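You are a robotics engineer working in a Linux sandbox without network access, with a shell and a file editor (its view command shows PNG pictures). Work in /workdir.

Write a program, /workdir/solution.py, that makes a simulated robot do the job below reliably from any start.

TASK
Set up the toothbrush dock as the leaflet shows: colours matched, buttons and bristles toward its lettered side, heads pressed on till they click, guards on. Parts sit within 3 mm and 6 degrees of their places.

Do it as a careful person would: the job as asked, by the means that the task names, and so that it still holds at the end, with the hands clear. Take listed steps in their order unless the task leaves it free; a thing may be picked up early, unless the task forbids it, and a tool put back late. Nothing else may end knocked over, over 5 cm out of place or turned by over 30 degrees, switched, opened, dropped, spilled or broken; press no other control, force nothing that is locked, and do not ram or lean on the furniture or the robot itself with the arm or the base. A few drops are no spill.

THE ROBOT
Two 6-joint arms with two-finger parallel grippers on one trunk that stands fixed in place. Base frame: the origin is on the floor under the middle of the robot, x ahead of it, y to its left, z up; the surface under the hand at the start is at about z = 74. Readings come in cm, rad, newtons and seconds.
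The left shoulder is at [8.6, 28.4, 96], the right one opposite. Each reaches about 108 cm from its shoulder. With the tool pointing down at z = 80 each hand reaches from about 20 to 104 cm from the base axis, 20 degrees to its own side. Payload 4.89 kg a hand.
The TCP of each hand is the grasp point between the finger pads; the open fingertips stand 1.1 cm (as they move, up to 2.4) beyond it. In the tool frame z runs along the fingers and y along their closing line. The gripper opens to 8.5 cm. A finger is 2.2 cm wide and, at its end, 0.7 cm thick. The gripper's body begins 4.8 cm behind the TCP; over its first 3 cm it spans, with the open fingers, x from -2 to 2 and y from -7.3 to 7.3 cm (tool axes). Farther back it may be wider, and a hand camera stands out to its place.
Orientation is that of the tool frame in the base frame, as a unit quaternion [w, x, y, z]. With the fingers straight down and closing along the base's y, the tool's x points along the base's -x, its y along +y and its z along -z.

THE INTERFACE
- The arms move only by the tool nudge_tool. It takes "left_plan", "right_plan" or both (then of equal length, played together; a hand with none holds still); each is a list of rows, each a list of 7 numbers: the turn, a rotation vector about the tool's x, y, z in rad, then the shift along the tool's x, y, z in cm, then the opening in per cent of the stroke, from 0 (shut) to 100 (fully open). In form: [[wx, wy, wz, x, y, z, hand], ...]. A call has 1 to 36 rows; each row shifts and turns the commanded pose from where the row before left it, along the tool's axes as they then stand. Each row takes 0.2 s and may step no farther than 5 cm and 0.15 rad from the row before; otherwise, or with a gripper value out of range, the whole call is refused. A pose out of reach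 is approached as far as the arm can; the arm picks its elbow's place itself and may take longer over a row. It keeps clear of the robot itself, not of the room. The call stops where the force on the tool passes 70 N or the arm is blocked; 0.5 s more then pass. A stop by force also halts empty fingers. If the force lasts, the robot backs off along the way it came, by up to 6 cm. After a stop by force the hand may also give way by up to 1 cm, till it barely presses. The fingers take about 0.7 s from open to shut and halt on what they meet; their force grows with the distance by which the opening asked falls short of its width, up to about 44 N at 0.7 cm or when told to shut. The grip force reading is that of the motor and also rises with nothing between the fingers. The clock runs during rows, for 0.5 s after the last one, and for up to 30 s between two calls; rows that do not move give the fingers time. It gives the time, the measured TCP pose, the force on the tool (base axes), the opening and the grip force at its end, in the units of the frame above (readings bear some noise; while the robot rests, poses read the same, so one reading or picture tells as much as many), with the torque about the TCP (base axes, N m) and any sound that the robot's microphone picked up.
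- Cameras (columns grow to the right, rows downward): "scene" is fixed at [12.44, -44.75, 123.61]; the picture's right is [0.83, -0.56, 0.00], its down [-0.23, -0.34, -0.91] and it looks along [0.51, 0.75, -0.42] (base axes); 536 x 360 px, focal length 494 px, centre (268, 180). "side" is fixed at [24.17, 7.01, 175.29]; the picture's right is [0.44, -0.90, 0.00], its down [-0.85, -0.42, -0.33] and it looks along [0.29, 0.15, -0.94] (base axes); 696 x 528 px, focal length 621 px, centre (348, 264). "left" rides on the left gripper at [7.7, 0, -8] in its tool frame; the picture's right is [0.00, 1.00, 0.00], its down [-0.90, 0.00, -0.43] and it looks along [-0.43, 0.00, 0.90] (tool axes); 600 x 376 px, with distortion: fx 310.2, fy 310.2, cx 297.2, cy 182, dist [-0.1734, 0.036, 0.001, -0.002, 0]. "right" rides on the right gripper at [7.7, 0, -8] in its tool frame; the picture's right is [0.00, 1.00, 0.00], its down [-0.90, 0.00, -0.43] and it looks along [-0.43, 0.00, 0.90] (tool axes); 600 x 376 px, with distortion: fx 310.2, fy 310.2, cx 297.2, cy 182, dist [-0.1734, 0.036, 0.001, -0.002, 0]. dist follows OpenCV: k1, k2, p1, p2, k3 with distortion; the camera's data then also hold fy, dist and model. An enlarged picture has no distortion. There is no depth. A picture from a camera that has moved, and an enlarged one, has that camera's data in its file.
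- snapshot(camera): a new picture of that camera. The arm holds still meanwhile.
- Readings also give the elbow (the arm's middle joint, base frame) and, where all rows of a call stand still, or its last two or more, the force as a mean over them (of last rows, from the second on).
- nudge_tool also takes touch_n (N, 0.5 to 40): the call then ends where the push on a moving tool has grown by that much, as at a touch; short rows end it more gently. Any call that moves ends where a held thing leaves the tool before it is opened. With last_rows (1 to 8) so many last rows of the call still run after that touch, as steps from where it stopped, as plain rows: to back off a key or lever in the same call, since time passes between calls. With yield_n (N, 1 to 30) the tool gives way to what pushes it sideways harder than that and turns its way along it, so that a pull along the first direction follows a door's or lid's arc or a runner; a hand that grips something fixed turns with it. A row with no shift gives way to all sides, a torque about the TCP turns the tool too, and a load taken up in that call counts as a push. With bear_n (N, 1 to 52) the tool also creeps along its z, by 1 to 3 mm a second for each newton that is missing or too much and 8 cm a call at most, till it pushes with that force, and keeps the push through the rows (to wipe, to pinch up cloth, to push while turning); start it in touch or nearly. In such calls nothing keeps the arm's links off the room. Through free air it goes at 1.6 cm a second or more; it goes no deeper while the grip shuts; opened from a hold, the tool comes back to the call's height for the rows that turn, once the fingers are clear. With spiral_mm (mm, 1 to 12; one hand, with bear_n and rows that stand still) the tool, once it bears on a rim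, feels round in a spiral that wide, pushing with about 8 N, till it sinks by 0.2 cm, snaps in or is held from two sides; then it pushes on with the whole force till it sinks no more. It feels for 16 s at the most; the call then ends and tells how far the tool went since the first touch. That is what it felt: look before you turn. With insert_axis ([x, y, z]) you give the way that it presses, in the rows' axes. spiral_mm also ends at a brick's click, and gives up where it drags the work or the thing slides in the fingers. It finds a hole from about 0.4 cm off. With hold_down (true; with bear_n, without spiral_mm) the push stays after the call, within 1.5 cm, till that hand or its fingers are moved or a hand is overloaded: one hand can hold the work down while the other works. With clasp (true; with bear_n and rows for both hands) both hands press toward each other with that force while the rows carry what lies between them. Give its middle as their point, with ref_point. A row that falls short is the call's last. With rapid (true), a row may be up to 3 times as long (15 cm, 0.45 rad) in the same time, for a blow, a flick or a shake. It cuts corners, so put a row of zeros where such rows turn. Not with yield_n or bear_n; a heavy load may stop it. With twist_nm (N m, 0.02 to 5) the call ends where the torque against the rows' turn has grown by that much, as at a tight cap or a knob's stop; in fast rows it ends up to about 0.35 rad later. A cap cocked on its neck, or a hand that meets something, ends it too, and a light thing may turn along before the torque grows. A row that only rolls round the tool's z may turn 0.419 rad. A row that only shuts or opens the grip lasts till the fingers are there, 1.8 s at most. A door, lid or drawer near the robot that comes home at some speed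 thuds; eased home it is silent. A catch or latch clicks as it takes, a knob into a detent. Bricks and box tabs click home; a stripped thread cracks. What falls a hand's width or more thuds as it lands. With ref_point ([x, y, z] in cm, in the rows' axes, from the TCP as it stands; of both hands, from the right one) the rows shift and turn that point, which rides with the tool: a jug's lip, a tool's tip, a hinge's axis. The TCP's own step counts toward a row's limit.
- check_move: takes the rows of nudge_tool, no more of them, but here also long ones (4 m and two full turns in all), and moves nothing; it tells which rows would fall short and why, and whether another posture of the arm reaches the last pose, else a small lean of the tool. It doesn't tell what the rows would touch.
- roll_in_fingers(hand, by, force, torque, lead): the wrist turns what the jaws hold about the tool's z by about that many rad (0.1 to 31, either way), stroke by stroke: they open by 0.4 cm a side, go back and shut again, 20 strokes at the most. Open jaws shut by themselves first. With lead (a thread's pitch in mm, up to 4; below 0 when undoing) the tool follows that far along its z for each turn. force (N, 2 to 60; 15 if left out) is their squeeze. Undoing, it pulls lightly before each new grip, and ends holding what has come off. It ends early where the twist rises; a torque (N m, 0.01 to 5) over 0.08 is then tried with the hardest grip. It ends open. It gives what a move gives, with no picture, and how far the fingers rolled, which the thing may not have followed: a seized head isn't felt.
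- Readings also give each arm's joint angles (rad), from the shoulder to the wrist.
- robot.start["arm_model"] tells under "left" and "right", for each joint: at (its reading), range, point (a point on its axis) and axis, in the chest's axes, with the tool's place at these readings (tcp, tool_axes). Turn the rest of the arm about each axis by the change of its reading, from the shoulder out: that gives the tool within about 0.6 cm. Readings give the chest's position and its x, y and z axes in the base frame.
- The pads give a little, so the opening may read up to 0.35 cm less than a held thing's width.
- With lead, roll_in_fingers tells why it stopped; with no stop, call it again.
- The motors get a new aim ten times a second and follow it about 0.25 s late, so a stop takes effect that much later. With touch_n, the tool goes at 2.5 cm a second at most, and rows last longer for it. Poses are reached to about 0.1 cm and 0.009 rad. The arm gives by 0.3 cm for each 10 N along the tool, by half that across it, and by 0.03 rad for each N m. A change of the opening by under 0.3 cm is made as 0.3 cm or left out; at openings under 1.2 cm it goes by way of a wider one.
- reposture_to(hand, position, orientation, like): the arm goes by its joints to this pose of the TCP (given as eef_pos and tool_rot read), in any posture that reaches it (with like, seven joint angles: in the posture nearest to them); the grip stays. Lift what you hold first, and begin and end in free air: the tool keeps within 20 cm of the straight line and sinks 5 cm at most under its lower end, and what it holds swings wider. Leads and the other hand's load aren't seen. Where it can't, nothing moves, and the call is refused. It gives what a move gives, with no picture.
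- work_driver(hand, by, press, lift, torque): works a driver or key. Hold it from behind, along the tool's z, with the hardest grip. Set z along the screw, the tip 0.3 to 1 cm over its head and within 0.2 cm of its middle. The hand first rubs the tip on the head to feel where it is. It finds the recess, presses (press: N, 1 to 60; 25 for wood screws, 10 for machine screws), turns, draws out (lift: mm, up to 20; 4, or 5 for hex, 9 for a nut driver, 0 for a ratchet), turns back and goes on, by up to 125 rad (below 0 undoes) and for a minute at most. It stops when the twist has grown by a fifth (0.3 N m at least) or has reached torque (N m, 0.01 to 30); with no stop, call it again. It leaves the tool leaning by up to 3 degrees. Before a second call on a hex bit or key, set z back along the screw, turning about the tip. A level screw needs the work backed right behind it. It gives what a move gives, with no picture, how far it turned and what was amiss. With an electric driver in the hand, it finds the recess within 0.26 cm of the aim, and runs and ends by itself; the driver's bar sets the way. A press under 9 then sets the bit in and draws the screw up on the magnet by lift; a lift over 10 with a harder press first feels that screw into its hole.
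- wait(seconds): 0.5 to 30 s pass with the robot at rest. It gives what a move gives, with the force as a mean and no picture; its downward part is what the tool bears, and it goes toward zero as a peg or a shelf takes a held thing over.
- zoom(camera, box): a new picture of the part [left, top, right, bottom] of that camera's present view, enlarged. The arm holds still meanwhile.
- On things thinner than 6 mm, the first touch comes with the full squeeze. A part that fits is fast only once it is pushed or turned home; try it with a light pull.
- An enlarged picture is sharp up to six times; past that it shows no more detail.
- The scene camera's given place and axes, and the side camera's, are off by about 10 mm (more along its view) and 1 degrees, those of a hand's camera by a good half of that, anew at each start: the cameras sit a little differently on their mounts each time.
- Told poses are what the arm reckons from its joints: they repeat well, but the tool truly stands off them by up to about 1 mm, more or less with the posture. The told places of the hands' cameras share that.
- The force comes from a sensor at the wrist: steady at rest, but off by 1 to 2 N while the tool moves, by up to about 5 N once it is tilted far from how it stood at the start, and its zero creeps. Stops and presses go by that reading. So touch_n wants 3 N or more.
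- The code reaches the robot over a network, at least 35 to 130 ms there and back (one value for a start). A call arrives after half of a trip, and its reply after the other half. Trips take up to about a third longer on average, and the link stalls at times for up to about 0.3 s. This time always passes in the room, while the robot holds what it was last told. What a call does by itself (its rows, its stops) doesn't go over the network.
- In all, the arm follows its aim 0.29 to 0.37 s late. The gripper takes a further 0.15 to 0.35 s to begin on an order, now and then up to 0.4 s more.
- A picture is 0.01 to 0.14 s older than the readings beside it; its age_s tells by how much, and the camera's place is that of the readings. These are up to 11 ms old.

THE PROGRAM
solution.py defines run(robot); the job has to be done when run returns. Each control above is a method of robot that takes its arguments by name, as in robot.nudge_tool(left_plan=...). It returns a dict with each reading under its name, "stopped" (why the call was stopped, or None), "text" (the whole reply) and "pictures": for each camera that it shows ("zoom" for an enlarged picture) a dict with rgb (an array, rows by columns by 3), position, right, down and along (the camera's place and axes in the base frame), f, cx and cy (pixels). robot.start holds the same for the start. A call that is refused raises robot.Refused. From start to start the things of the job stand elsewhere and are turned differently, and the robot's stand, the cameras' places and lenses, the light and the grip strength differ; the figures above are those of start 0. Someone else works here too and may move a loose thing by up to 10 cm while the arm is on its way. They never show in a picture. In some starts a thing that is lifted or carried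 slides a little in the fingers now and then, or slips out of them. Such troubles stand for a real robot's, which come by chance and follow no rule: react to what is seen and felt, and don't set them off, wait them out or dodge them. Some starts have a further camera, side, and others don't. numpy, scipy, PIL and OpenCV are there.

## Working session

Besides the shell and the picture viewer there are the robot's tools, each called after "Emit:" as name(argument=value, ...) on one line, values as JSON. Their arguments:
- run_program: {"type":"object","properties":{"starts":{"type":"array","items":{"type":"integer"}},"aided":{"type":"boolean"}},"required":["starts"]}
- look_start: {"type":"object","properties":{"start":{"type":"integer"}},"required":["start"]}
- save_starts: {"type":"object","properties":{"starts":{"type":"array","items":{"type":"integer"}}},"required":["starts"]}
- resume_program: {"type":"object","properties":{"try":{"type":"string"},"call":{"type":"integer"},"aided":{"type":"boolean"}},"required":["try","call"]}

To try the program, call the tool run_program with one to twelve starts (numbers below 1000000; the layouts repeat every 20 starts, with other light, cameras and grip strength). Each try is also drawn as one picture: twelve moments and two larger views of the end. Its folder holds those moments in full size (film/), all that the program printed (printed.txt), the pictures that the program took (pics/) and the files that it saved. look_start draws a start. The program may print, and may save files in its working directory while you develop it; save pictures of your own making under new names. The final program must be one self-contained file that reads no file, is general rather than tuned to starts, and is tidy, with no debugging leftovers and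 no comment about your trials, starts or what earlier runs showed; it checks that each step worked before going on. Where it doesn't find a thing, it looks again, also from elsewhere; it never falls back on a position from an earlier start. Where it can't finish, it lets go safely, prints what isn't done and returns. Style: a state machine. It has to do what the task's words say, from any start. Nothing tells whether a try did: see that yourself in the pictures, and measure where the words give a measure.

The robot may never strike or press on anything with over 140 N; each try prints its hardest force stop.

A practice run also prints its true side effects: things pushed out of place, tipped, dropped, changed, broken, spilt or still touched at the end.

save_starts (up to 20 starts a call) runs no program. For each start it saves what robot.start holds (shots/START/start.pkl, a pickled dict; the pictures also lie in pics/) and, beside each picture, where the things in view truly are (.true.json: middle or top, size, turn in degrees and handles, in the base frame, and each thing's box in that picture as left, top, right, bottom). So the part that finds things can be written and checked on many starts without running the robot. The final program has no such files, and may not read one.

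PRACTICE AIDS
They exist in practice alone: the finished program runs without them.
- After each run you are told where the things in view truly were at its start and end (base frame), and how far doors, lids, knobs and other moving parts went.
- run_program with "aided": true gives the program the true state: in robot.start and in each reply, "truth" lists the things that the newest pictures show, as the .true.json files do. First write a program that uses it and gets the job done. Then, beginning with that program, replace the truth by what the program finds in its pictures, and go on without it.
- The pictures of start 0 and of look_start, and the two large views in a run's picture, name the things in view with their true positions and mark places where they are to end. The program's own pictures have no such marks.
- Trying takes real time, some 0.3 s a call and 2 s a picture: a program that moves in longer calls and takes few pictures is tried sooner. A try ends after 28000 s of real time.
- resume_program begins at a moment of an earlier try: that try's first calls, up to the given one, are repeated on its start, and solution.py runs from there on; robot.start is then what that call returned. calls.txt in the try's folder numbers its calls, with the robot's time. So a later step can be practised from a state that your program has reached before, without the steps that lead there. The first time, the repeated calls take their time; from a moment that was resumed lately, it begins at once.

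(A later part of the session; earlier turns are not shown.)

```bash
cd /workdir; cat src/a* src/b* src/d*
```

```text
"""Sets up the toothbrush dock as its leaflet shows.

The left arm does the work and finds everything with its own hand camera. Lengths are in cm and
angles in degrees; a pose is a 4x4 matrix in the base frame. A part's own frame has its origin in
the middle of its underside, z up its axis and x toward its button or bristles.
"""
from collections import Counter, defaultdict, namedtuple
from dataclasses import dataclass
from functools import cached_property, lru_cache
from itertools import islice, product

import cv2
import numpy as np
from numpy.linalg import inv, norm
from scipy.optimize import least_squares
from scipy.spatial import ConvexHull
from scipy.spatial.transform import Rotation

# ------------------------------------------------------------------------------------ geometry

UP = np.array([0.0, 0.0, 1.0])


def frame(position=(0, 0, 0), rotation=np.eye(3)):
    pose = np.eye(4)
    pose[:3, :3], pose[:3, 3] = rotation, position
    return pose


def shift(x=0.0, y=0.0, z=0.0):
    return frame((x, y, z))


def twist(step):
    """The pose for a shift (first three numbers) and a rotation vector in rad (last three)."""
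    return frame(step[:3], cv2.Rodrigues(np.array(step[3:], float))[0])


def untwist(pose):
    return np.r_[pose[:3, 3], Rotation.from_matrix(pose[:3, :3]).as_rotvec()]


def turn(axis, degrees):
    step = np.zeros(6)
    step[3 + "xyz".index(axis)] = np.radians(degrees)
    return twist(step)


def placed(pose, points):
    return np.asarray(points, float) @ pose[:3, :3].T + pose[:3, 3]


def heading(pose):
    return np.degrees(np.arctan2(pose[1, 0], pose[0, 0]))


def wrapped(degrees):
    return (degrees + 180) % 360 - 180


def unit(vectors):
    return vectors / np.maximum(norm(vectors, axis=-1, keepdims=True), 1e-9)


def ramp(value, zero, one):
    return np.clip((value - zero) / (one - zero), 0, 1)


# -------------------------------------------------------------------------------------- shapes

COLOURS = ("blue", "green", "orange", "purple")  # left to right, seen from the lettered side
STEPS = ("handle", "ring", "head", "guard")      # the leaflet's order
COLOURED = ("handle", "ring")
STANDS = {"handle": "holder", "head": "peg"}     # what these parts stand on in their trays
TABLE, TRAY = 74.0, 0.6
DOCK_HEIGHT, SOCKET_DEPTH, SOCKET_MARK = 3.6, 2.4, 2.145
# The dock's frame lies in the middle of its top, with x toward the lettered side.
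DOCK_SIZE = ((-4.5, 4.5), (-12.5, 12.5), (-DOCK_HEIGHT, 0))
SOCKETS = {colour: np.array([0.0, 6.0 * n - 9.0, 0.0]) for n, colour in enumerate(COLOURS)}
# Where each part belongs, from the floor of its socket.
SEATS = {"handle": shift(), "ring": shift(z=13.5), "head": shift(z=14.3),
         "guard": shift(x=0.38, z=19.8)}


class Piece:
    """A convex piece of a thing. A flat one is only a marking: it hides nothing."""

    def __init__(self, points, colour=None, flat=False):
        self.points, self.colour = np.asarray(points, float), colour
        self.planes = None if flat else np.unique(ConvexHull(points).equations.round(4), axis=0)


def lathe(*profile, count=32):
    """Points of a body of revolution from (radius, height) pairs."""
    angles = np.linspace(0, 2 * np.pi, count, endpoint=False)
    return np.array([(r * np.cos(a), r * np.sin(a), z) for r, z in profile for a in angles])


def block(x, y, z, rounding=0.0):
    """Points of a box from its extents along the three axes."""
    if not rounding:
        return np.array(list(product(x, y, z)), float)
    core = block(*[(low + rounding, high - rounding) for low, high in (x, y, z)])
    ball = unit(np.array([d for d in product((-1.0, 0.0, 1.0), repeat=3) if any(d)]))
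    points = (core[:, None] + rounding * ball).reshape(-1, 3)
    return points[ConvexHull(points).vertices]


def forward(points, y, z):
    """Lays a body of revolution along x, with its axis at y and z."""
    return placed(shift(0, y, z) @ turn("y", 90), points)


@lru_cache(None)
def shape(kind, colour=None):
    if kind == "dock":
        mark = lathe((SOCKET_MARK, 0), count=48)
        return [Piece(mark + SOCKETS[c], "pale " + c, flat=True) for c in COLOURS]
    if kind == "dock body":
        return [Piece(block(*DOCK_SIZE))]
    if kind in STANDS.values():
        radius = 1.8 if kind == "holder" else 0.2
        return [Piece(lathe((radius, 0), (radius, 2.0), count=16))]
    if kind == "handle":
        button = forward(lathe((0.5, 1.39)), 0, 8.8)
        rim = np.c_[np.sqrt(1.31 ** 2 - button[:, 1] ** 2), button[:, 1:]]
        return [Piece(lathe((1.3, 0), (1.31, 10.5), (1.05, 13.48)), colour),
                Piece(lathe((0.5, 13.48), (0.5, 14.17), (0.42, 14.27)), "white"),
                Piece(lathe((0.21, 14.22), (0.21, 16.11), (0.15, 16.26), count=16)),
                Piece(np.vstack([button, rim]), "white")]
    if kind == "ring":
        return [Piece(lathe((0.92, 0), (0.97, 0.05), (0.97, 0.74), (0.92, 0.79)), colour),
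                Piece(lathe((0.63, 0.79)), flat=True), Piece(lathe((0.63, 0)), flat=True)]
    if kind == "ringed handle":
        return shape("handle", colour) + [Piece(placed(SEATS["ring"], piece.points), piece.colour, piece.planes is None)
                                          for piece in shape("ring", colour)]
    if kind == "head":
        tuft = lathe((0.12, 0.15), (0.12, 1.13), count=12)
        tufts = [Piece(np.vstack([forward(tuft, y, z) for z in (5.64, 7.34)]), c)
                 for y, c in ((-0.37, "white"), (0, "blue"), (0.37, "white"))]
        return [Piece(lathe((0.735, 0), (0.735, 2.33), (0.37, 3.55)), "white"),
                Piece(lathe((0.37, 3.0), (0.29, 5.8), count=16), "white"),
                Piece(block((-0.37, 0.24), (-0.62, 0.62), (5.44, 7.57), 0.25), "white")] + tufts
    shell = block((-1.03, 1.03), (-0.88, 0.88), (-0.26, 2.35), 0.26)
    return [Piece(np.maximum(shell, (-9, -9, 0)), "yellow"),
            Piece(block((-0.83, 0.83), (-0.68, 0.68), (0, 0)), flat=True)]


def column(radius, low, high, x=0.0):
    """Balls (x, y, z, radius) that fill an upright cylinder."""
    heights = np.linspace(low, high, int((high - low) / max(radius, 0.5)) + 2)
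    return [(x, 0, z, radius) for z in heights]


BALLS = {"handle": np.array(column(1.4, 1.0, 12.6) + column(0.55, 13.8, 15.9)),
         "ring": np.array([(0, 0, 0.4, 1.05)]),
         "head": np.array(column(0.8, 0.6, 5.0) + column(0.9, 6.0, 7.1, 0.4)),
         "guard": np.array([(0, 0, 1.15, 1.45)]),
         "holder": np.array([(0, 0, 0.4, 1.8)] + [(*point, 0.55) for point in lathe((1.3, 1.6), count=12)]),
         "peg": np.array(column(0.3, 0.3, 2.0)),
         "dock": np.array([(x, y, -1.5, 2.0) for x in (-3, 0, 3) for y in range(-11, 12, 2)])}


def balls_of(kind, pose):
    return np.c_[placed(pose, BALLS[kind][:, :3]), BALLS[kind][:, 3]]


@dataclass(eq=False)
class Part:
    kind: str
    colour: str
    pose: np.ndarray

    @property
    def shape(self):
        return shape(self.kind, self.colour)

    @property
    def points(self):
        return placed(self.pose, np.vstack([piece.points for piece in self.shape]))

    @property
    def middle(self):
        return (self.points.min(0) + self.points.max(0)) / 2

    @property
    def floor(self):
        return self.points[:, 2].min()

    @property
    def upright(self):
        return self.pose[2, 2] > 0.97

    @property
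    def lying(self):
        return abs(self.pose[2, 2]) < 0.7

    def round_at(self, height):
        return self.kind in COLOURED or self.kind == "head" and height < 5

    def section(self, height):
        """The points of the pieces that lie about a height on the part's axis."""
        return placed(self.pose, np.vstack([piece.points for piece in self.shape if
                                            piece.points[:, 2].min() - 0.3 < height < piece.points[:, 2].max() + 0.3]))

    def at(self, pose):
        return Part(self.kind, self.colour, pose)

    def __str__(self):
        return f"{self.colour} {self.kind}" if self.colour else self.kind


# ----------------------------------------------------------------------------------------- arm

SHOULDER = np.array([6.0, 42.0, 96.0])
UPPER_ARM, FOREARM, WRIST_ASIDE, WRIST_BACK, HAND = 42.5, 39.2, 13.4, 10.0, 24.2
STROKE = 8.5
DOWN = np.diag([1.0, -1.0, -1.0, 1.0])  # fingers down, camera toward +x
# What is in the arm's way: balls (x, y, z, radius), the floor's height, and the x beyond which the
# links have to stay low, under the wall cabinet.
Space = namedtuple("Space", "balls floor cabinet")
UNDER_CABINET = 128.0


class Trouble(Exception):
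    """A step did not work out."""


def fingertip(gap):
    """How far the fingertips stand beyond the TCP."""
    return np.interp(gap, (0, 1.2, 2.6, 4.2, 6.4, 8.5), (2.37, 2.41, 2.37, 2.21, 1.78, 1.08))


def hand_boxes(gap):
    """Boxes (x, y and z extents in the tool frame) round the half of the hand at positive y."""
    side, tip = gap / 2, fingertip(gap)
    return np.array([[(-1.1, 1.1), (side, side + 0.75), (tip - 3.8, tip)],
                     [(-1.1, 1.1), (side, side + 1.4), (tip - 3.8, tip - 0.6)],
                     [(-1.5, 1.5), (side, side + 2.3), (tip - 4.5, tip - 3.0)],
                     [(-2.0, 2.0), (side, side + 3.3), (tip - 6.2, tip - 4.1)],
                     [(-2.0, 2.0), (0, side / 2 + 5.3), (-6.5, tip - 6.2)],
                     [(-2.0, 2.0), (0, 7.3), (-9.8, -5.6)],
                     [(-4.0, 4.0), (0, 4.4), (-HAND, -6.3)],
                     [(3.0, 10.5), (0, 2.8), (-12.0, -6.0)]])


def wrist_axes(tcp, along):
    """The wrist's centre, the normal of the arm's plane and the axis of the wrist's middle joint."""
    wrist = tcp - HAND * along
    x, y = (wrist - SHOULDER)[:, :2].T
    swing = np.arctan2(y, x) + np.arcsin(np.minimum(WRIST_ASIDE / np.hypot(x, y), 1))
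    left = np.c_[-np.sin(swing), np.cos(swing), 0 * swing]
    return wrist, left, unit(np.cross(along, left))


def posture(poses, cabinet=np.inf):
    """For tool poses: whether the arm reaches them, the wrist's roll and points along the links."""
    across, along, tcp = poses[:, :3, 0], poses[:, :3, 2], poses[:, :3, 3]
    wrist, left, out = wrist_axes(tcp, along)
    roll = np.arctan2((across * np.cross(out, along)).sum(1), -(across * out).sum(1))
    knuckle = wrist - WRIST_BACK * out
    forearm_end = knuckle + WRIST_ASIDE * left
    span, toward = norm(forearm_end - SHOULDER, axis=1), unit(forearm_end - SHOULDER)
    ahead = np.minimum((span ** 2 + UPPER_ARM ** 2 - FOREARM ** 2) / (2 * span), UPPER_ARM)[:, None]
    elbow = SHOULDER + ahead * toward + np.sqrt(UPPER_ARM ** 2 - ahead ** 2) * np.cross(toward, left)
    bones = ((forearm_end, elbow, 8), (knuckle, forearm_end, 3), (wrist, knuckle, 3))
    links = np.stack([a + (b - a) * n / count for a, b, count in bones for n in range(count)], 1)
    reached = ((span < UPPER_ARM + FOREARM - 1.0) & (span > 22) & (abs(roll) < 2.9)
               & (abs((along * left).sum(1)) < 0.8)
               & ((forearm_end - SHOULDER) * np.cross(left, UP) > 0)[:, 0]
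               & (links[..., ::2] < (cabinet, UNDER_CABINET)).any(2).all(1))
    return reached, roll, links


def between(start, end, step=2.0, step_turn=0.1):
    """Poses along the straight way to the end; the wrist rolls the way that its range allows."""
    roll = posture(np.array([start, end]))[1]
    lean = np.arccos(np.clip(start[:3, 2] @ end[:3, 2], -1, 1))
    way = norm(end[:3, 3] - start[:3, 3])
    count = int(max(way / step, (abs(roll[1] - roll[0]) + 1.5 * lean + way / 40) / step_turn)) + 1
    share = np.arange(1, count + 1)[:, None] / count
    tcp = start[:3, 3] + share * (end[:3, 3] - start[:3, 3])
    along = unit(start[:3, 2] + share * (end[:3, 2] - start[:3, 2]))
    out, roll = wrist_axes(tcp, along)[2], roll[0] + share * (roll[1] - roll[0])
    across = np.sin(roll) * np.cross(out, along) - np.cos(roll) * out
    poses = np.tile(np.eye(4), (count, 1, 1))
    poses[:, :3] = np.stack([across, np.cross(along, across), along, tcp], 2)
    return poses


def clearance(poses, gap, space, load=None):
    """How far hand, arm and load (balls in the tool frame) stay from the balls, for each pose.

    It is far below zero where a pose is out of reach or the hand meets the floor.
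    """
    poses, (balls, floor, cabinet) = np.asarray(poses).reshape(-1, 4, 4), space
    reached, _, links = posture(poses, cabinet)
    boxes = hand_boxes(gap)
    corners = np.array([block(x, (-y[1], y[1]), z) for x, y, z in boxes])
    lowest = np.einsum("nj,bcj->nbc", poses[:, 2, :3], corners).min(2) + poses[:, 2, 3:]
    spare = np.r_[0.08, 0.08, np.full(len(boxes) - 2, 1.55)]
    reached &= (lowest - spare > floor).all(1) & (links[..., 2].min(1) > floor + 8)
    room = np.full(len(poses), -9.0)
    for n in np.flatnonzero(reached):
        local = (balls[:, :3] - poses[n, :3, 3]) @ poses[n, :3, :3]
        folded = np.c_[local[:, 0], abs(local[:, 1]), local[:, 2]][:, None]
        outside = np.maximum(np.maximum(boxes[..., 0] - folded, folded - boxes[..., 1]), 0)
        gaps = [norm(outside, axis=2), norm(balls[:, None, :3] - links[n], axis=2) - 5.2]
        if load is not None:
            gaps.append(norm(local[:, None] - load[:, :3], axis=2) - load[:, 3])
        room[n] = (np.hstack(gaps).min(1) - balls[:, 3]).min()
    return room


def raised(pose, height, cabinet):
    """The pose lifted to a height, and drawn toward the shoulder if it is then out of reach."""
    pose = shift(z=max(height - pose[2, 3], 0)) @ pose
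    inward = frame(np.r_[unit((SHOULDER - pose[:3, 3])[:2]), 0])
    for _ in range(15):
        if posture(pose[None], cabinet)[0][0]:
            break
        pose = inward @ pose
    return pose


def tool_pose(reply, side="left"):
    w, x, y, z = reply[side + "_tool_rot"]
    return frame(reply[side + "_eef_pos"], Rotation.from_quat([x, y, z, w]).as_matrix())


class Arm:
    """Moves the left arm, and keeps track of the pose that it was last told to take."""

    def __init__(self, robot):
        self.robot, self.reply = robot, robot.start
        self.aim, self.opening, self.sounds = self.pose, 100.0, []

    @property
    def pose(self):
        return tool_pose(self.reply)

    @property
    def gap(self):
        return self.reply["left_finger_gap"]

    @property
    def push(self):
        """The upward force on the tool."""
        return self.reply["left_force"][2]

    def park_other(self):
        """Draws the right hand back from the table."""
        start = tool_pose(self.reply, "right")
        way = start[:3, :3].T @ (np.array([24.0, -21.0, 118.0]) - start[:3, 3])
        count = int(norm(way) / 3) + 1
        self.reply = self.robot.nudge_tool(right_plan=[[0, 0, 0, *(way / count).tolist(), 100]] * count)

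    def play(self, poses, **options):
        """Runs through the poses. Gives the reason if the robot stopped on the way."""
        rows = []
        for pose in poses:
            step = untwist(inv(self.aim) @ pose).tolist()
            rows.append(step[3:] + step[:3] + [self.opening])
            self.aim = pose
        for first in range(0, len(rows), 36):
            self.reply = self.robot.nudge_tool(left_plan=rows[first:first + 36], **options)
            self.sounds.append(self.reply.get("heard") or "")
            if self.reply["stopped"]:
                self.aim = self.pose
                return self.reply["stopped"]
        return None

    def move(self, *goals, step=3.0, **options):
        """Goes straight from goal to goal, with a short rest at each."""
        poses = [self.aim]
        for goal in goals:
            poses += [*between(poses[-1], goal, step, 0.12), goal, goal]
        stopped = self.play(poses[1:-1], **options)
        if stopped:
            raise Trouble(stopped)
        miss, give = untwist(inv(self.aim) @ self.pose), 1 + norm(self.reply["left_force"]) / 15
        if norm(miss[:3]) > 0.7 * give or norm(miss[3:]) > 0.05 * give:
            self.aim = self.pose
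            raise Trouble("the arm fell short")

    def withdraw(self, height, cabinet):
        """Rises to a height; if the arm can't do so straight, it returns to the posture it began in."""
        self.aim = self.pose
        try:
            self.move(raised(self.aim, height, cabinet), step=2)
        except Trouble:
            start = self.robot.start
            self.reply = self.robot.reposture_to(hand="left", position=start["left_eef_pos"],
                                                 orientation=start["left_tool_rot"], like=start["left_joint angles"])
            self.aim = self.pose

    def lower(self, depth, step=0.2, touch=4.0):
        """Goes straight down till it touches. Gives whether it did."""
        stopped = self.play(between(self.aim, shift(z=-depth) @ self.aim, step), touch_n=touch)
        if stopped and "left the tool" in stopped:
            raise Trouble(stopped)
        return bool(stopped)

    def press(self, force):
        """Pushes down, little by little, till something clicks or the force is reached; then eases off."""
        rest, self.sounds = self.push, []
        for _ in range(24):
            self.move(shift(z=-0.2) @ self.aim)
            clicked = any("snap" in sound or "click" in sound for sound in self.sounds)
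            if self.push - rest > (18 if clicked else force):
                break
        self.move(shift(z=self.pose[2, 3] - self.aim[2, 3]) @ self.aim, step=0.3)
        return clicked

    def grip(self, gap):
        self.opening = float(np.clip(100 * gap / STROKE, 0, 100))
        self.play([self.aim])
        self.play([self.aim] * 2)
```

```bash
cd /workdir; cat src/e*
```

```text
# -------------------------------------------------------------------------------------- vision

# Hue from, to, and the saturation at which a colour begins to count and counts fully.
TINTS = {"blue": (190, 240, 0.3, 0.48), "green": (90, 170, 0.15, 0.35), "orange": (5, 32, 0.45, 0.65),
         "purple": (258, 320, 0.15, 0.35), "yellow": (48, 70, 0.3, 0.5), "wood": (22, 46, 0.22, 0.32),
         "pale blue": (190, 240, 0.08, 0.2), "pale green": (90, 170, 0.06, 0.15),
         "pale orange": (5, 42, 0.1, 0.25), "pale purple": (258, 320, 0.06, 0.15)}

# The play of a fit: how far a thing may shift (cm) and turn (rad) from where it is expected.
LEVEL = np.array([1, 1, 1, 1e-4, 1e-4, 0.3])
LOOSE = np.array([1, 1, 1, 0.2, 0.2, 0.2])
SLIDING = np.array([1, 1, 0.002, 1e-4, 1e-4, 0.3])
HELD_FAST = np.array([0.04, 0.05, 0.05, 0.004, 0.006, 1e-4])
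HELD_SLID = np.array([0.04, 0.05, 0.5, 0.02, 0.1, 1e-4])
HELD_ASKEW = np.array([0.3, 0.1, 0.3, 0.05, 0.2, 1e-4])

Outline = namedtuple("Outline", "points normals colours")


class Match(namedtuple("Match", "part evidence edges colours")):
    """A part as fitted to views, and how well they bear it out."""

    @property
    def good(self):
        return self.edges > 0.42

    @property
    def sure(self):
        """Small parts, and a head that lies, are easily taken for a rim or the like."""
        if self.part.kind == "head":
            return self.edges > (0.53 if self.part.lying else 0.42) and self.colours > 0.62
        return self.edges > (0.42 if self.part.kind == "handle" else 0.56)


def sample(image, pixels):
    pixels = pixels.astype(np.float32)
    return cv2.remap(image, pixels[..., 0], pixels[..., 1], cv2.INTER_LINEAR,
                     borderMode=cv2.BORDER_REPLICATE)


def camera_pose(picture):
    axes = np.column_stack([picture[key] for key in ("right", "down", "along")])
    return frame(picture["position"], Rotation.from_matrix(axes).as_matrix())


class Eye:
    """The left hand's camera, with what is known of its mount and its colour cast."""

    def __init__(self, robot, arm):
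        self.robot, self.arm = robot, arm
        self.lens = robot.start["pictures"]["left"]
        self.mount = inv(arm.pose) @ camera_pose(self.lens)
        self.error, self.gains, self.pictures = np.eye(4), np.full(3, 1 / 255, np.float32), 1

    def picture(self, points=None, held=None):
        """A view enlarged round the points, or of all that the camera sees."""
        size = np.array(self.lens["rgb"].shape[1::-1])
        low, high = np.zeros(2), size
        if points is not None:
            local = placed(inv(self.arm.pose @ self.mount @ self.error), points)
            flat = np.clip(local[:, :2] / np.maximum(local[:, 2:], 1), -1.2, 1.2)
            square, (k1, k2) = (flat ** 2).sum(1, keepdims=True), self.lens["dist"][:2]
            pixels = flat * (1 + k1 * square + k2 * square ** 2) * self.lens["f"]
            pixels += (self.lens["cx"], self.lens["cy"])
            half = size / 2 * np.clip((np.ptp(pixels, axis=0) / size).max(), 1 / 6, 1)
            middle = np.clip((pixels.min(0) + pixels.max(0)) / 2, half, size - half)
            low, high = middle - half, middle + half
        box = [int(round(value)) for value in (*low, *high)]
        view = View(self.robot.zoom(camera="left", box=box)["pictures"]["zoom"], self.arm.gap, held, self)
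        self.pictures += 1
        self.mount = self.mount @ twist(untwist(inv(self.arm.pose @ self.mount) @ view.told) / self.pictures)
        return view

    def balance(self, views):
        """Takes the brightest pale things in the views as white."""
        pixels = np.vstack([cv2.medianBlur(view.raw, 5)[::3, ::3].reshape(-1, 3) for view in views])
        pixels = pixels[pixels.max(1) < 250]
        pale = pixels.min(1)
        self.gains = (1 / np.median(pixels[pale >= np.percentile(pale, 98)], 0)).astype(np.float32)

    def calibrate(self, dock, views):
        """Finds how the camera sits on its mount from views of the dock. Gives the dock and the misfit."""
        marks = np.array([piece.points.mean(0) for piece in dock.shape])
        for reach in (1.8, 0.3):
            seen = [view.project(placed(locate([dock], [view], reach, (0,), LEVEL).part.pose, marks))
                    for view in views]
            error, pose = self.error, dock.pose

            def misfit(step):
                self.error = error @ twist(step[:6])
                dock.pose = pose @ twist([*step[6:9], 0, 0, step[9]])
                return np.ravel([(view.project(placed(dock.pose, marks)) - pixels) / view.scale(pose[:3, 3])
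                                 for view, pixels in zip(views, seen)])

            left = misfit(least_squares(misfit, np.zeros(10), loss="soft_l1", f_scale=0.02).x)
        return np.sqrt((left ** 2).mean())


class View:
    """An undistorted picture with the place that it was taken from."""

    def __init__(self, picture, gap, held, eye):
        self.raw, self.f, self.centre = picture["rgb"], picture["f"], np.array([picture["cx"], picture["cy"]])
        self.told, self.gap, self.held, self.eye, self.layers = camera_pose(picture), gap, held, eye, {}

    @property
    def camera(self):
        return self.told @ self.eye.error

    @property
    def tool(self):
        return self.told @ inv(self.eye.mount)

    @cached_property
    def rgb(self):
        return cv2.GaussianBlur(self.raw * self.eye.gains, (0, 0), 0.7 + self.f / 2500)

    @cached_property
    def hsv(self):
        return cv2.split(cv2.cvtColor(self.rgb, cv2.COLOR_RGB2HSV))

    def project(self, points):
        camera = self.camera
        local = (points - camera[:3, 3]) @ camera[:3, :3]
        return local[..., :2] / np.maximum(local[..., 2:], 0.5) * self.f + self.centre

    def slopes(self, points):
        """Pixels that the points move for each cm along x, y and z."""
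        return (self.project(points[:, None] + 0.01 * np.eye(3)) - self.project(points)[:, None]) / 0.01

    def scale(self, points):
        """Pixels to the cm at the points."""
        camera = self.camera
        return self.f / np.maximum((points - camera[:3, 3]) @ camera[:3, 2], 1)

    def contains(self, pixels):
        return ((pixels > 3) & (pixels < np.array(self.raw.shape[1::-1]) - 4)).all(-1)

    def tint(self, colour):
        """How well each pixel fits a colour, from 0 to 1."""
        if colour not in self.layers:
            hue, saturation, value = self.hsv
            if colour == "white":
                layer = ramp(saturation, 0.35, 0.15) * ramp(value, 0.15, 0.3)
            else:
                low, high, weak, strong = TINTS[colour]
                layer = (ramp(hue, low - 4, low) * ramp(hue, high + 4, high) * ramp(saturation, weak, strong)
                         * ramp(value, 0.05, 0.12))
            self.layers[colour] = layer.astype(np.float32)
        return self.layers[colour]

    def grain(self, blur):
        """The direction of the edges at a blur, as cosine and sine of twice their angle."""
        blur = round(max(blur, 0.8), 1)
        if blur not in self.layers:
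            soft = cv2.GaussianBlur(self.rgb, (0, 0), blur * 0.7)
            dy, dx = np.gradient(soft * blur, axis=(0, 1))
            terms = np.dstack([(dx * dx - dy * dy).sum(2), (2 * dx * dy).sum(2), (dx * dx + dy * dy).sum(2)])
            terms = cv2.GaussianBlur(terms, (0, 0), blur * 0.7)
            self.layers[blur] = terms[..., :2] / (terms[..., 2:] + 0.025 ** 2)
        return self.layers[blur]

    def clutter(self, point):
        """How much each pixel lies on a sharp edge, for things as far off as the point."""
        blur = max(0.06 * self.scale(point), 0.7)
        fine, coarse = (cv2.GaussianBlur(self.rgb, (0, 0), size * blur) for size in (1, 2.5))
        sharp = norm(fine - coarse, axis=2) / (norm(coarse, axis=2) + 0.2)
        return ramp(cv2.dilate(sharp, disc(2 * blur)), 0.015, 0.04)

    def hand(self):
        """The fingers and what they hold, as (pose, piece) pairs."""
        tool = self.tool
        pieces = [(tool @ turn("z", side), piece) for side in (0, 180) for piece in finger(round(self.gap, 1))]
        return pieces + ([(tool @ self.held.pose, piece) for piece in self.held.shape] if self.held else [])


@lru_cache(None)
def finger(gap):
    return [Piece(block(*box)) for box in hand_boxes(gap)[:4]]


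def hidden(points, eye, pose, piece, margin):
    """Which of the points the piece, grown by the margin, hides from the eye."""
    normals = piece.planes[:, :3] @ pose[:3, :3].T
    height = (points - pose[:3, 3]) @ normals.T + piece.planes[:, 3] - margin
    climb = (eye - points) @ normals.T
    crossing = -height / np.where(abs(climb) < 1e-9, 1e-9, climb)
    enters = np.where(climb <= -1e-9, crossing, 0).max(1)
    return np.maximum(enters, 0) < np.where(climb > -1e-9, crossing, 1).min(1)


def outline(part, view, spacing, others=(), above=-np.inf):
    """Points along the edges of a part that show in the view, with their outward normals there."""
    points, normals, colours = [], [], []
    for piece in part.shape:
        corners = placed(part.pose, piece.points)
        pixels = view.project(corners)
        first = cv2.convexHull(pixels.astype(np.float32), returnPoints=False)[:, 0]
        second = np.roll(first, -1)
        sides = pixels[second] - pixels[first]
        ends = np.r_[0, np.cumsum(norm(sides, axis=1))]
        count = int(np.clip(ends[-1] / view.scale(corners.mean(0)) / spacing, 8, 12 / spacing))
        at = np.interp((np.arange(count) + 0.5) / count * ends[-1], ends, np.arange(len(ends)))
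        side, share = at.astype(int), (at % 1)[:, None]
        points.append(corners[first[side]] * (1 - share) + corners[second[side]] * share)
        normals.append(unit(sides[side][:, ::-1] * (1, -1)))
        colours += [piece.colour or ""] * count
    points, normals, eye = np.vstack(points), np.vstack(normals), view.camera[:3, 3]
    shown = view.contains(view.project(points)) & (points[:, 2] > above)
    solids = [(part.pose, piece, -0.015) for piece in part.shape]
    solids += [(pose, piece, 0.06) for pose, piece in view.hand()]
    solids += [(other.pose, piece, 0.06) for other in others for piece in other.shape]
    for pose, piece, margin in solids:
        if piece.planes is not None and shown.any():
            shown[shown] = ~hidden(points[shown], eye, pose, piece, margin)
    return Outline(points[shown], normals[shown], np.array(colours)[shown])


def agreement(view, line, blur, shifts=np.zeros((1, 3))):
    """How well the view bears out an outline, for each of the shifts: evidence, edges and colour."""
    if len(line.points) < 8:
        return np.zeros((3, len(shifts)))
    scale = np.median(view.scale(line.points))
    pixels = view.project(line.points)[:, None] + shifts @ view.slopes(line.points)
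    x, y = line.normals.T
    edges = (sample(view.grain(blur * scale), pixels) * np.c_[x * x - y * y, 2 * x * y][:, None]).sum(2)
    inside = pixels - line.normals[:, None] * max(0.1 * scale, 2)
    colours = np.vstack([sample(view.tint(colour), inside[line.colours == colour])
                         for colour in set(line.colours.tolist()) - {""}] or [0 * edges])
    return np.array([(edges - 0.3).sum(0) + 0.5 * (colours - 0.5).sum(0), edges.mean(0), colours.mean(0)])


def edge_offsets(view, line, reach):
    """Pixels from each point of an outline to the edge near it, and how clear that edge is."""
    steps = np.arange(-np.ceil(reach) - 1, np.ceil(reach) + 1.1, 0.5)
    profile = sample(view.rgb, view.project(line.points)[:, None] + steps[:, None] * line.normals[:, None])
    strength = norm(profile[:, 2:] - profile[:, :-2], axis=2)
    steps, middle = steps[2:-2], strength[:, 1:-1]
    peaks = (middle >= strength[:, :-2]) & (middle > strength[:, 2:])
    best = (middle * peaks * np.exp(-(steps / reach) ** 2)).argmax(1)
    rows = np.arange(len(best))
    before, top, after = (strength[rows, best + n] for n in range(3))
    nudge = 0.25 * (after - before) / np.maximum(2 * top - before - after, 1e-6)
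    return steps[best] + np.clip(nudge, -0.25, 0.25), peaks[rows, best] * ramp(top, 0.008, 0.03)


def refine(part, views, play, basis=None, **sight):
    """Draws a part onto the edges in the views.

    The play is along the axes of the basis, which by default stands level in the middle of the part.
    """
    basis = frame(part.middle) if basis is None else basis
    start, total = part.pose, np.zeros(6)
    for reach in (0.2, 0.15, 0.1, 0.07, 0.05, 0.04):
        rows, offsets, weights = [np.zeros((0, 6))], [], []
        for view in views:
            line = outline(part, view, 0.1, **sight)
            if len(line.points):
                scale = view.scale(line.points)
                offset, weight = edge_offsets(view, line, max(reach * np.median(scale), 2))
                slope = (view.slopes(line.points) * line.normals[:, None]).sum(2) / scale[:, None]
                moment = np.cross(line.points - basis[:3, 3], slope)
                rows.append(np.c_[slope @ basis[:3, :3], moment @ basis[:3, :3]])
                offsets += list(offset / scale)
                weights += list(weight)
        rows, offsets, step = np.vstack(rows), np.array(offsets), np.zeros(6)
        for _ in range(4):
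            weight = np.array(weights) / (1 + ((offsets - rows @ step) / (reach / 3)) ** 2) ** 2
            weighed = rows.T * weight * 30 / max(len(rows), 30) / 0.015 ** 2
            stiffness = 1 / np.square(play)
            step = np.linalg.solve(weighed @ rows + np.diag(stiffness), weighed @ offsets - stiffness * total)
        total += step
        part = part.at(basis @ twist(total) @ inv(basis) @ start)
    scores = np.array([agreement(view, outline(part, view, 0.1, **sight), 0.03)[:, 0] for view in views])
    evidences, edges, colours = scores.T
    return Match(part, evidences.sum(), (edges.mean() + edges.min()) / 2, colours.mean())


def locate(guesses, views, reach, heights, play, basis=None, **sight):
    """The best match for any of the guesses, moved by up to the reach and to any of the heights."""
    step = max(reach / 10, 0.08)
    across = np.arange(-round(reach / step), round(reach / step) + 1) * step
    shifts = np.array(list(product(across, across, heights))) @ (np.eye(3) if basis is None else basis[:3, :3].T)
    found = []
    for guess in guesses:
        score = sum(agreement(view, outline(guess, view, 0.2, **sight), 0.7 * step, shifts)[0] for view in views)
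        found.append((score.max(), guess.at(frame(shifts[score.argmax()]) @ guess.pose)))
    found.sort(key=lambda entry: -entry[0])
    return max((refine(part, views, play, basis, **sight) for _, part in found[:4]), key=evidence)


def evidence(match):
    return match.evidence


def spun(part):
    return [part.at(part.pose @ turn("z", angle)) for angle in range(0, 360, 15)]


def rest_poses(guess):
    """The ways in which a part may rest about the guess, as (guesses, play, how unlikely it is)."""
    def resting(attitude, turns):
        parts = [guess.at(turn("z", angle) @ attitude) for angle in turns]
        return [part.at(frame([*(guess.middle - part.middle)[:2], guess.floor - part.floor]) @ part.pose)
                for part in parts]

    if guess.kind == "ring":
        return [(resting(np.eye(4), [0]), LOOSE * (1, 1, 1, 0.15, 0.15, 1e-3), 0),
                (resting(turn("y", 90), range(0, 180, 15)), LOOSE, 5)]
    if guess.kind == "guard":
        return [(resting(attitude, range(0, span, 15)), LEVEL, doubt) for attitude, span, doubt in
                ((np.eye(4), 180, 0), (turn("x", 180), 180, 17), (turn("x", 90), 360, 0), (turn("y", 90), 360, 0))]
    if guess.upright:
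        leaning = [part for tilt in (5, 10) for angle in range(0, 360, 45)
                   for part in resting(turn("y", tilt) @ turn("z", -angle), [angle])]
        return [(spun(guess.at(frame(guess.pose[:3, 3]))), LEVEL, 0), (leaning, LOOSE, 12)]
    bearing = np.degrees(np.arctan2(guess.pose[1, 2], guess.pose[0, 2]))
    attitudes = [turn("y", slope) @ turn("z", roll) for slope in range(80, 101, 5)
                 for roll in range(0, 360, 90 if guess.kind == "head" else 360)]
    return [([part for attitude in attitudes for part in resting(attitude, bearing + end + np.r_[-10:11:5])], LOOSE, 0)
            for end in (0, 180)]


def recognise(guess, views, reach, heights, others):
    """The best match for a part that rests about the guess, in whatever way."""
    sight = dict(others=others, above=guess.floor + 2.5 if guess.kind == "handle" and guess.upright else -np.inf)
    lengthwise = 0.3
    if guess.kind in STANDS and guess.lying:  # it may be propped on something
        reach, heights, lengthwise = 2.4, (-0.3, 0.3, 1.0, 1.8, 3.3), 4
    matches = []
    for guesses, play, doubt in rest_poses(guess):
        match = locate(guesses, views, reach, heights, play, **sight)
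        if guess.kind in STANDS:
            basis = frame(match.part.middle, match.part.pose[:3, :3])
            slides = np.arange(-lengthwise, lengthwise + 0.01, 0.1)
            match = max(match, locate(spun(match.part), views, 0.16, slides, play, basis, **sight), key=evidence)
        matches.append((match.evidence - doubt * len(views), match))
    return max(matches, key=lambda entry: entry[0])[1]


def colour_seen(part, views, others):
    """Which of the four colours a handle or ring shows most of."""
    def share(colour):
        painted = Part(part.kind, "pale " + colour, part.pose)
        return sum(agreement(view, outline(painted, view, 0.2, others), 0.03)[2, 0] for view in views)

    return max(COLOURS, key=share)


def squared(held, height):
    """A part in the tool frame as the fingers leave it that close at a height: midway and flat to the pads."""
    place = placed(held.pose, height * UP)
    if held.round_at(height) and abs(held.pose[1, 2]) < 0.7:
        closing = unit(held.pose[1, :3] * (1, 1, 0))
    else:
        closing = np.eye(3)[abs(held.pose[1, :3]).argmax()] * np.sign(max(held.pose[1, :3], key=abs))
    swing = twist([0, 0, 0, *np.cross(held.pose[:3, :3] @ closing, (0, 1, 0))])
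    held = held.at(frame(place) @ swing @ frame(-place) @ held.pose)
    sides = held.section(height)[:, 1]
    return held.at(shift(y=-(sides.min() + sides.max()) / 2) @ held.pose)


def in_fingers(held, height, views, trusted=False):
    """The best match for a part that was held thus in the tool frame, and whether it has moved since.

    The views have to give the same place for the camera. A trusted pose is only touched up.
    """
    tool = views[0].tool
    part = held.at(tool @ held.pose)
    axis = part.pose[:3, 2]
    across = unit(np.cross(tool[:3, 1], axis))
    basis = frame(placed(part.pose, height * UP), np.c_[across, np.cross(axis, across), axis])

    def tipped(pitches, rocks):
        return [part.at(basis @ turn("y", pitch) @ turn("x", rock) @ inv(basis) @ part.pose)
                for pitch in pitches for rock in rocks]

    best = fast = refine(part, views, HELD_FAST, basis)
    if not trusted:
        slides = np.arange(-4.5 if held.kind == "handle" else -1.8, 0.9, 0.06)
        slid = locate(tipped(range(-6, 7), (0,)), views, 0, slides, HELD_SLID, basis)
        if slid.edges > fast.edges + 0.06 and slid.evidence > fast.evidence + 6 * len(views):
            best = slid
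    if best.edges < 0.55 and len(views) > 1:
        askew = locate(tipped(range(-32, 33, 4), (-3, 0, 3)), views, 0.8, np.arange(-1.2, 1.3, 0.15), HELD_ASKEW, basis)
        if askew.edges > best.edges + 0.12:
            best = askew
    return best, best is not fast
```

```bash
cd /workdir; cat src/f* src/g*
```

```text
# -------------------------------------------------------------------------------------- survey

CELL = 0.25
GRID = np.stack(np.meshgrid(np.arange(28, 108, CELL), np.arange(-50, 100, CELL), indexing="ij"), -1)
# Heights on a part's axis at which it is looked for.
SPINES = {"handle": (3.0, 5.0, 7.0, 10.0, 12.0), "ring": (0.6,), "head": (1.0, 2.5, 4.5, 6.0, 7.0),
          "guard": (1.3,)}


def disc(radius):
    reach = np.arange(-int(radius), int(radius) + 1)
    return (np.hypot(reach, reach[:, None]) <= radius).astype(np.uint8)


def opened(image, radius):
    """The image without what is bright and narrower than twice the radius."""
    return cv2.morphologyEx(image, cv2.MORPH_OPEN, disc(radius))


def offset(chart, way):
    """The chart with the value from some way off at each cell."""
    return cv2.warpAffine(chart, np.array([[1, 0, -way[1] / CELL], [0, 1, -way[0] / CELL]]), chart.shape[::-1])


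def away_from(places, distance):
    """The cells that lie farther than a distance from all of the places."""
    return np.all([norm(GRID - place[:2], axis=2) > distance for place in places], 0)


def largest_patch(mask):
    count, labels, stats, _ = cv2.connectedComponentsWithStats(mask.astype(np.uint8))
    return labels == 1 + (stats[1:, cv2.CC_STAT_AREA].argmax() if count > 1 else 0)


def best_poses(charts, poses, least, apart):
    """From one chart of scores for each pose: the best places as (score, pose there), best first."""
    charts = np.array(charts)
    best = charts.max(0)
    while best.max() > least:
        row, column = np.unravel_index(best.argmax(), best.shape)
        yield best[row, column], shift(*GRID[row, column]) @ poses[charts[:, row, column].argmax()]
        best[norm(GRID - GRID[row, column], axis=2) < apart] = 0


def free_pixels(view, known=()):
    """1 where neither the hand nor the known things cover the view."""
    solids = [placed(pose, piece.points) for pose, piece in view.hand()]
    solids += [placed(part.pose, piece.points) for part in known for piece in part.shape]
    free = np.ones(view.raw.shape[:2], np.float32)
    for points in solids:
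        corners = cv2.convexHull(view.project(points).round().astype(np.int32))
        cv2.fillConvexPoly(free, corners, 0)
        cv2.polylines(free, [corners], True, 0, int(0.5 * view.scale(points.mean(0))) + 1)
    free[[0, -1]] = free[:, [0, -1]] = 0
    return free


def stands_out(view, colour):
    """How much each pixel looks like a small thing of a colour."""
    if colour != "white":
        return view.tint(colour)
    pale = view.rgb.min(2)
    return ramp(pale / (opened(pale, view.f / 22) + 0.05), 1.08, 1.35) * ramp(view.hsv[1], 0.4, 0.2)


class Survey:
    """Wide views of the table, laid over each other on level planes."""

    def __init__(self, views):
        self.views = views

    def charter(self, layer, known=()):
        """A function that charts a layer of the views at a height, as a mean over those that see it."""
        masks = [free_pixels(view, known)[..., None] for view in self.views]
        stacks = [np.dstack([np.atleast_3d(layer(view)) * mask, mask]) for view, mask in zip(self.views, masks)]

        def chart(height):
            points = np.dstack([GRID, np.full(GRID.shape[:2], height)])
            total = sum(sample(stack, view.project(points)) for view, stack in zip(self.views, stacks))
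            return np.squeeze(total[..., :-1] / (total[..., -1:] + 0.6))

        return chart

    def docks(self):
        """Docks at the places where the four coloured marks may lie on a white ground, best first."""
        height = TABLE + DOCK_HEIGHT
        band = disc(SOCKET_MARK / CELL) - np.pad(disc(1.5 / CELL), 2).astype(np.float32)
        white = cv2.blur(self.charter(lambda view: view.tint("white"))(height), (5, 5))
        marks = {colour: cv2.filter2D(self.charter(lambda view: view.tint("pale " + colour))(height), -1,
                                      band / band.sum()) for colour in COLOURS}
        poses = [shift(z=height) @ turn("z", angle) for angle in range(0, 360, 4)]
        charts = [np.prod([offset(marks[c], placed(pose, SOCKETS[c])) for c in COLOURS], 0).clip(0) ** 0.25
                  * np.min([offset(white, placed(pose, (x, y, 0))) for x in (-3, 3) for y in (-6, 0, 6)], 0)
                  for pose in poses]
        return [Part("dock", None, pose) for _, pose in islice(best_poses(charts, poses, 0.05, 8), 2)]

    def ground(self, dock):
        """A chart of the table's top in front of the leaflet, and balls that fill the leaflet."""
        table = dock.pose[2, 3] - DOCK_HEIGHT
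        wood = self.charter(lambda view: view.tint("wood"))(table) > 0.6
        top = np.zeros(wood.shape, np.uint8)
        cv2.fillConvexPoly(top, cv2.convexHull(cv2.findNonZero(opened(wood.astype(np.uint8), 2.5 / CELL))), 1)
        paper = self.charter(lambda view: ramp(view.hsv[1], 0.14, 0.08) * ramp(view.hsv[2], 0.4, 0.55), [dock])(table)
        paper = ((paper > 0.5) & (GRID[..., 0] > dock.pose[0, 3] + 5)).astype(np.uint8)
        sheet = largest_patch(opened(cv2.morphologyEx(paper, cv2.MORPH_CLOSE, disc(2 / CELL)) * top, 2 / CELL))
        foot = [GRID[sheet[:, n].argmax(), n] for n in np.flatnonzero(sheet.any(0))[::10]]
        leaflet = [(x + 2 + 0.4 * z, y, table + z, 2.0) for x, y in foot for z in np.arange(1, 28, 2.5)]
        top[np.maximum.accumulate(sheet)] = 0
        return top, np.array(leaflet).reshape(-1, 4)

    def bare(self, top, table, known):
        """A chart of how far each place on the table lies from any edge or rim."""
        middle = np.r_[GRID[top > 0].mean(0), table]
        plain = self.charter(lambda view: view.clutter(middle), known)(table + TRAY) < 0.3
        return cv2.distanceTransform(plain * cv2.erode(top, disc(2 / CELL), borderValue=0), cv2.DIST_L2, 5) * CELL

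    def parts(self, kind, colour, known, table, free):
        """Where a part may stand or lie within the free cells, as (score, part)."""
        tint = colour or {"head": "white", "guard": "yellow"}[kind]
        chart = self.charter(lambda view: stands_out(view, tint), known)

        def level(height):
            soft = cv2.GaussianBlur(chart(table + 0.3 + height), (0, 0), 0.4 / CELL)
            return (soft - opened(soft, 2.5 / CELL)) * free

        poses, charts = [shift(z=table + 0.3)], [np.min([level(height) for height in SPINES[kind]], 0)]
        if len(SPINES[kind]) > 1:
            radius = BALLS[kind][0, 3]
            low = level(radius)
            for angle in range(0, 180, 6):
                poses.append(shift(z=table + 0.3 + radius) @ turn("z", angle) @ turn("y", 90)
                             @ shift(z=-np.mean(SPINES[kind])))
                along = [offset(low, placed(poses[-1], height * UP)) for height in SPINES[kind]]
                beyond = [offset(low, placed(poses[-1], height * UP)) for height in (-1.5, SPINES[kind][-1] + 2.5)]
                charts.append(0.35 * (np.min(along, 0) + np.mean(along, 0)) - 0.7 * np.max(beyond, 0))
        found = list(islice(best_poses(charts, poses, 0.1, 2.5), 12))
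        if len(poses) > 1:  # what seems to stand may lie instead
            found += [(0.9 * score, pose) for score, pose in islice(best_poses(charts[1:], poses[1:], 0.1, 2.5), 6)]
        return [(score, Part(kind, colour, pose)) for score, pose in found]


# ------------------------------------------------------------------------------------ planning

HOVER = 4.2
# How each kind is held: the heights on its axis (the later ones only where it lies), how far the fingertips
# reach past, the angle between the ways to close on it, how far the hand may lean while it stands, and how
# far aside of the fingers' middle it may be.
Hold = namedtuple("Hold", "heights past spacing lean asides")
HOLDS = {"handle": Hold((10.3, 6.5, 3.0), 1.0, 15, 20, (0,)),
         "ring": Hold((0.4,), 0.25, 15, 20, (0, -0.45, 0.45, -0.8, 0.8)),
         "head": Hold((6.5, 1.3), 1.1, 180, 40, (0,)),
         "guard": Hold((1.6,), 0.7, 90, 40, (0, -0.45, 0.45, -0.9, 0.9))}
MOST_LEAN = 60
Grasp = namedtuple("Grasp", "cost part tool gap rise height")
Goal = namedtuple("Goal", "cost part socket")
# A way to look: from how far, at which angles from the vertical (best first), and how far off the fingers'
# line the target may lie in the picture; beyond 30 degrees it shows between the fingers.
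Look = namedtuple("Look", "distance slants sight", defaults=(38,))


def route(start, goal, gap, space, safe, load):
    """Poses to go through from start to goal, or None: up to a clear height (the safe one at best), across and down."""
    ends = clearance([start, goal], gap, space, load)
    best, best_spare = None, -np.inf
    near = norm(start[:3, 3] - goal[:3, 3]) < 16
    for height in [0] * bool(near) + sorted(np.arange(96, 113, 2.0), key=lambda z: (z < safe, abs(z - safe))):
        stops = [start, *[raised(end, height, space.cabinet) for end in (start, goal) if height], goal]
        poses = np.vstack([between(a, b) for a, b in zip(stops, stops[1:])])
        away = norm(poses[:, None, :3, 3] - np.array([start[:3, 3], goal[:3, 3]]), axis=2)
        wished = np.minimum((ends - 0.2 + 0.1 * away).min(1), 2.5)
        room = clearance(poses, gap, space, load)
        spare = (room - wished).min()
        if spare >= 0:
            return stops[1:]
        if spare > best_spare + 0.3 and (room > np.minimum(wished - 0.5, 0.4)).all():
            best, best_spare = stops[1:], spare
    return best


def viewpoints(target, look, bearings, mount, gap, space, load):
    """Tool poses that show the target clear of the balls, as (cost, bearing, pose), best first."""
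    options, balls, (distance, slants, most) = [], space.balls, look
    for bearing, slant, farther in product(bearings, slants, (0, 4, 9)):
        lean = slant - np.clip(slant, 15, most)
        eye = placed(frame(target) @ turn("z", bearing) @ turn("y", slant), (0, 0, distance + farther))
        pose = turn("z", bearing) @ turn("y", lean) @ DOWN
        pose[:3, 3] = eye - placed(pose, mount[:3, 3])
        sight, offsets = unit(eye - target), balls[:, :3] - target
        along = offsets @ sight
        blocked = (along > 2) & (norm(offsets - along[:, None] * sight, axis=1) < balls[:, 3] + 1.2)
        options.append((farther / 6 + abs(slant - slants[0]) / 15 + 3 * blocked.any(), bearing, pose))
    poses = np.array([pose for _, _, pose in options])
    room, roll = clearance(poses, gap, space, load), posture(poses)[1]
    return sorted(((cost + abs(r) / 3 + 2 * ramp(free, 3, 1), bearing, pose)
                   for (cost, bearing, pose), free, r in zip(options, room, roll) if free > 1),
                  key=lambda option: option[0])


def strain(tools):
    """The cost of the hand's lean and roll at each tool pose; infinite where it is out of reach."""
    reached, roll, _ = posture(tools)
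    lean = np.degrees(np.arccos(np.clip(-tools[:, 2, 2], -1, 1)))
    return np.where(reached & (lean < MOST_LEAN + 4), lean / 12 + (lean / 25) ** 2 + abs(roll) / 4, np.inf)


def awkwardness(tools, gap, space, rise):
    """The cost of working at each tool pose, coming from above; infinite where it can't be done."""
    room = np.min([clearance(shift(z=height) @ tools, gap, space) for height in (0, rise / 2, rise)], 0)
    return np.where(room > 0.1, strain(tools) + 4 * ramp(room, 1.5, 0.1) ** 2, np.inf)


def righting(part, space):
    """The cost of leaning the hand over the top of a lying part, as is needed to stand it up."""
    place = frame(placed(part.pose, HOLDS[part.kind].heights[0] * UP) + 2.2 * UP)
    bearing = np.degrees(np.arctan2(part.pose[1, 2], part.pose[0, 2]))
    tools = np.array([place @ turn("z", bearing + side) @ turn("y", lean) @ DOWN @ shift(z=-0.8)
                      for side, lean in ((0, 35), (180, -55))])
    return awkwardness(tools, 3.5, space, 5).min()


def footprint(tool, width, gap):
    """Places that the two fingertips pass over while they close."""
    sides = np.linspace(width / 2 + 0.3, gap / 2 + 1.0, 6)
    points = np.stack(np.meshgrid(np.linspace(-1.2, 1.2, 9), np.r_[sides, -sides], fingertip(gap)), -1)
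    return placed(tool, points.reshape(-1, 3))[:, :2]


def grasps(part, space, roughness, failed, tilts=(0,)):
    """The ways to take a part, cheapest first.

    Roughness tells how uneven the ground is at places; tool poses like the failed ones cost more. The
    hand leans about its closing line; only where it does not fit otherwise is that line tilted too.
    """
    hold, axis, floor = HOLDS[part.kind], part.pose[:3, 2], part.floor
    space = space._replace(balls=space.balls[space.balls[:, 2:].sum(1) > floor + 0.7], floor=floor)
    if part.lying:
        bearings = np.degrees(np.arctan2(axis[1], axis[0])) + np.arange(0, 360, 180 if part.kind in STANDS else 90)
    else:
        bearings = heading(part.pose) + np.arange(0, 360, hold.spacing)
    most = hold.lean if axis[2] > 0.7 else MOST_LEAN
    leans = [lean for lean in range(-most, most + 1, 5) if abs(lean) < 10 or lean % 10 == 0 or most == MOST_LEAN]
    ways = list(product(leans, hold.asides))
    holds = np.array([turn("y", lean) @ DOWN @ shift(aside, 0, hold.past - 2.4) for lean, aside in ways])
    options = []
    for height, bearing, tilt, margin in product(hold.heights[:None if part.lying else 1], bearings, tilts, (1.6, 0.9)):
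        place = frame(placed(part.pose, height * UP)) @ turn("z", bearing) @ turn("x", tilt)
        sides = placed(inv(place), part.section(height))[:, 1]
        tools, width = place @ shift(y=(sides.min() + sides.max()) / 2) @ holds, np.ptp(sides)
        gap, rise = width + margin, max(part.points[:, 2].max() + 1.5 + hold.past - place[2, 3], 5)
        tips = block((-1.1, 1.1), (-gap / 2 - 0.75, gap / 2 + 0.75), (2.42,))
        lowest = (tools[:, 2, :3] @ tips.T).min(1) + tools[:, 2, 3]
        tools[:, 2, 3] += np.maximum(floor + 0.15 - lowest, 0)
        costs = awkwardness(tools, gap, space, rise) + 1.6 - margin + abs(tilt) / 2 + 3 * (height != hold.heights[0])
        if not part.lying:
            costs += 40 * abs(axis @ place[:3, 1]) * (part.kind in STANDS)  # it would stay askew between the pads
        for n in np.flatnonzero(costs < np.inf):
            cost = costs[n] + 2.5 * ways[n][1] ** 2
            cost += sum(6 * ramp(abs(tool[:3, 1] @ tools[n, :3, 1]), 0.7, 1) * ramp(norm((tool - tools[n])[:3, 3]), 3, 0)
                        for tool in failed)
            if part.kind == "handle" and tools[n, :3, 0] @ part.pose[:3, 0] < 0.65:
                cost += 2  # the button would be out of sight
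            if lowest[n] < floor + 1.6:
                cost += 25 * roughness(footprint(tools[n], width, gap)).mean()
            options.append(Grasp(cost, part, tools[n], gap, rise, height))
    if not options and tilts == (0,) and part.kind != "ring":
        return grasps(part, space, roughness, failed, (-26, -13, 13, 26))
    return sorted(options, key=lambda grasp: grasp.cost)
```

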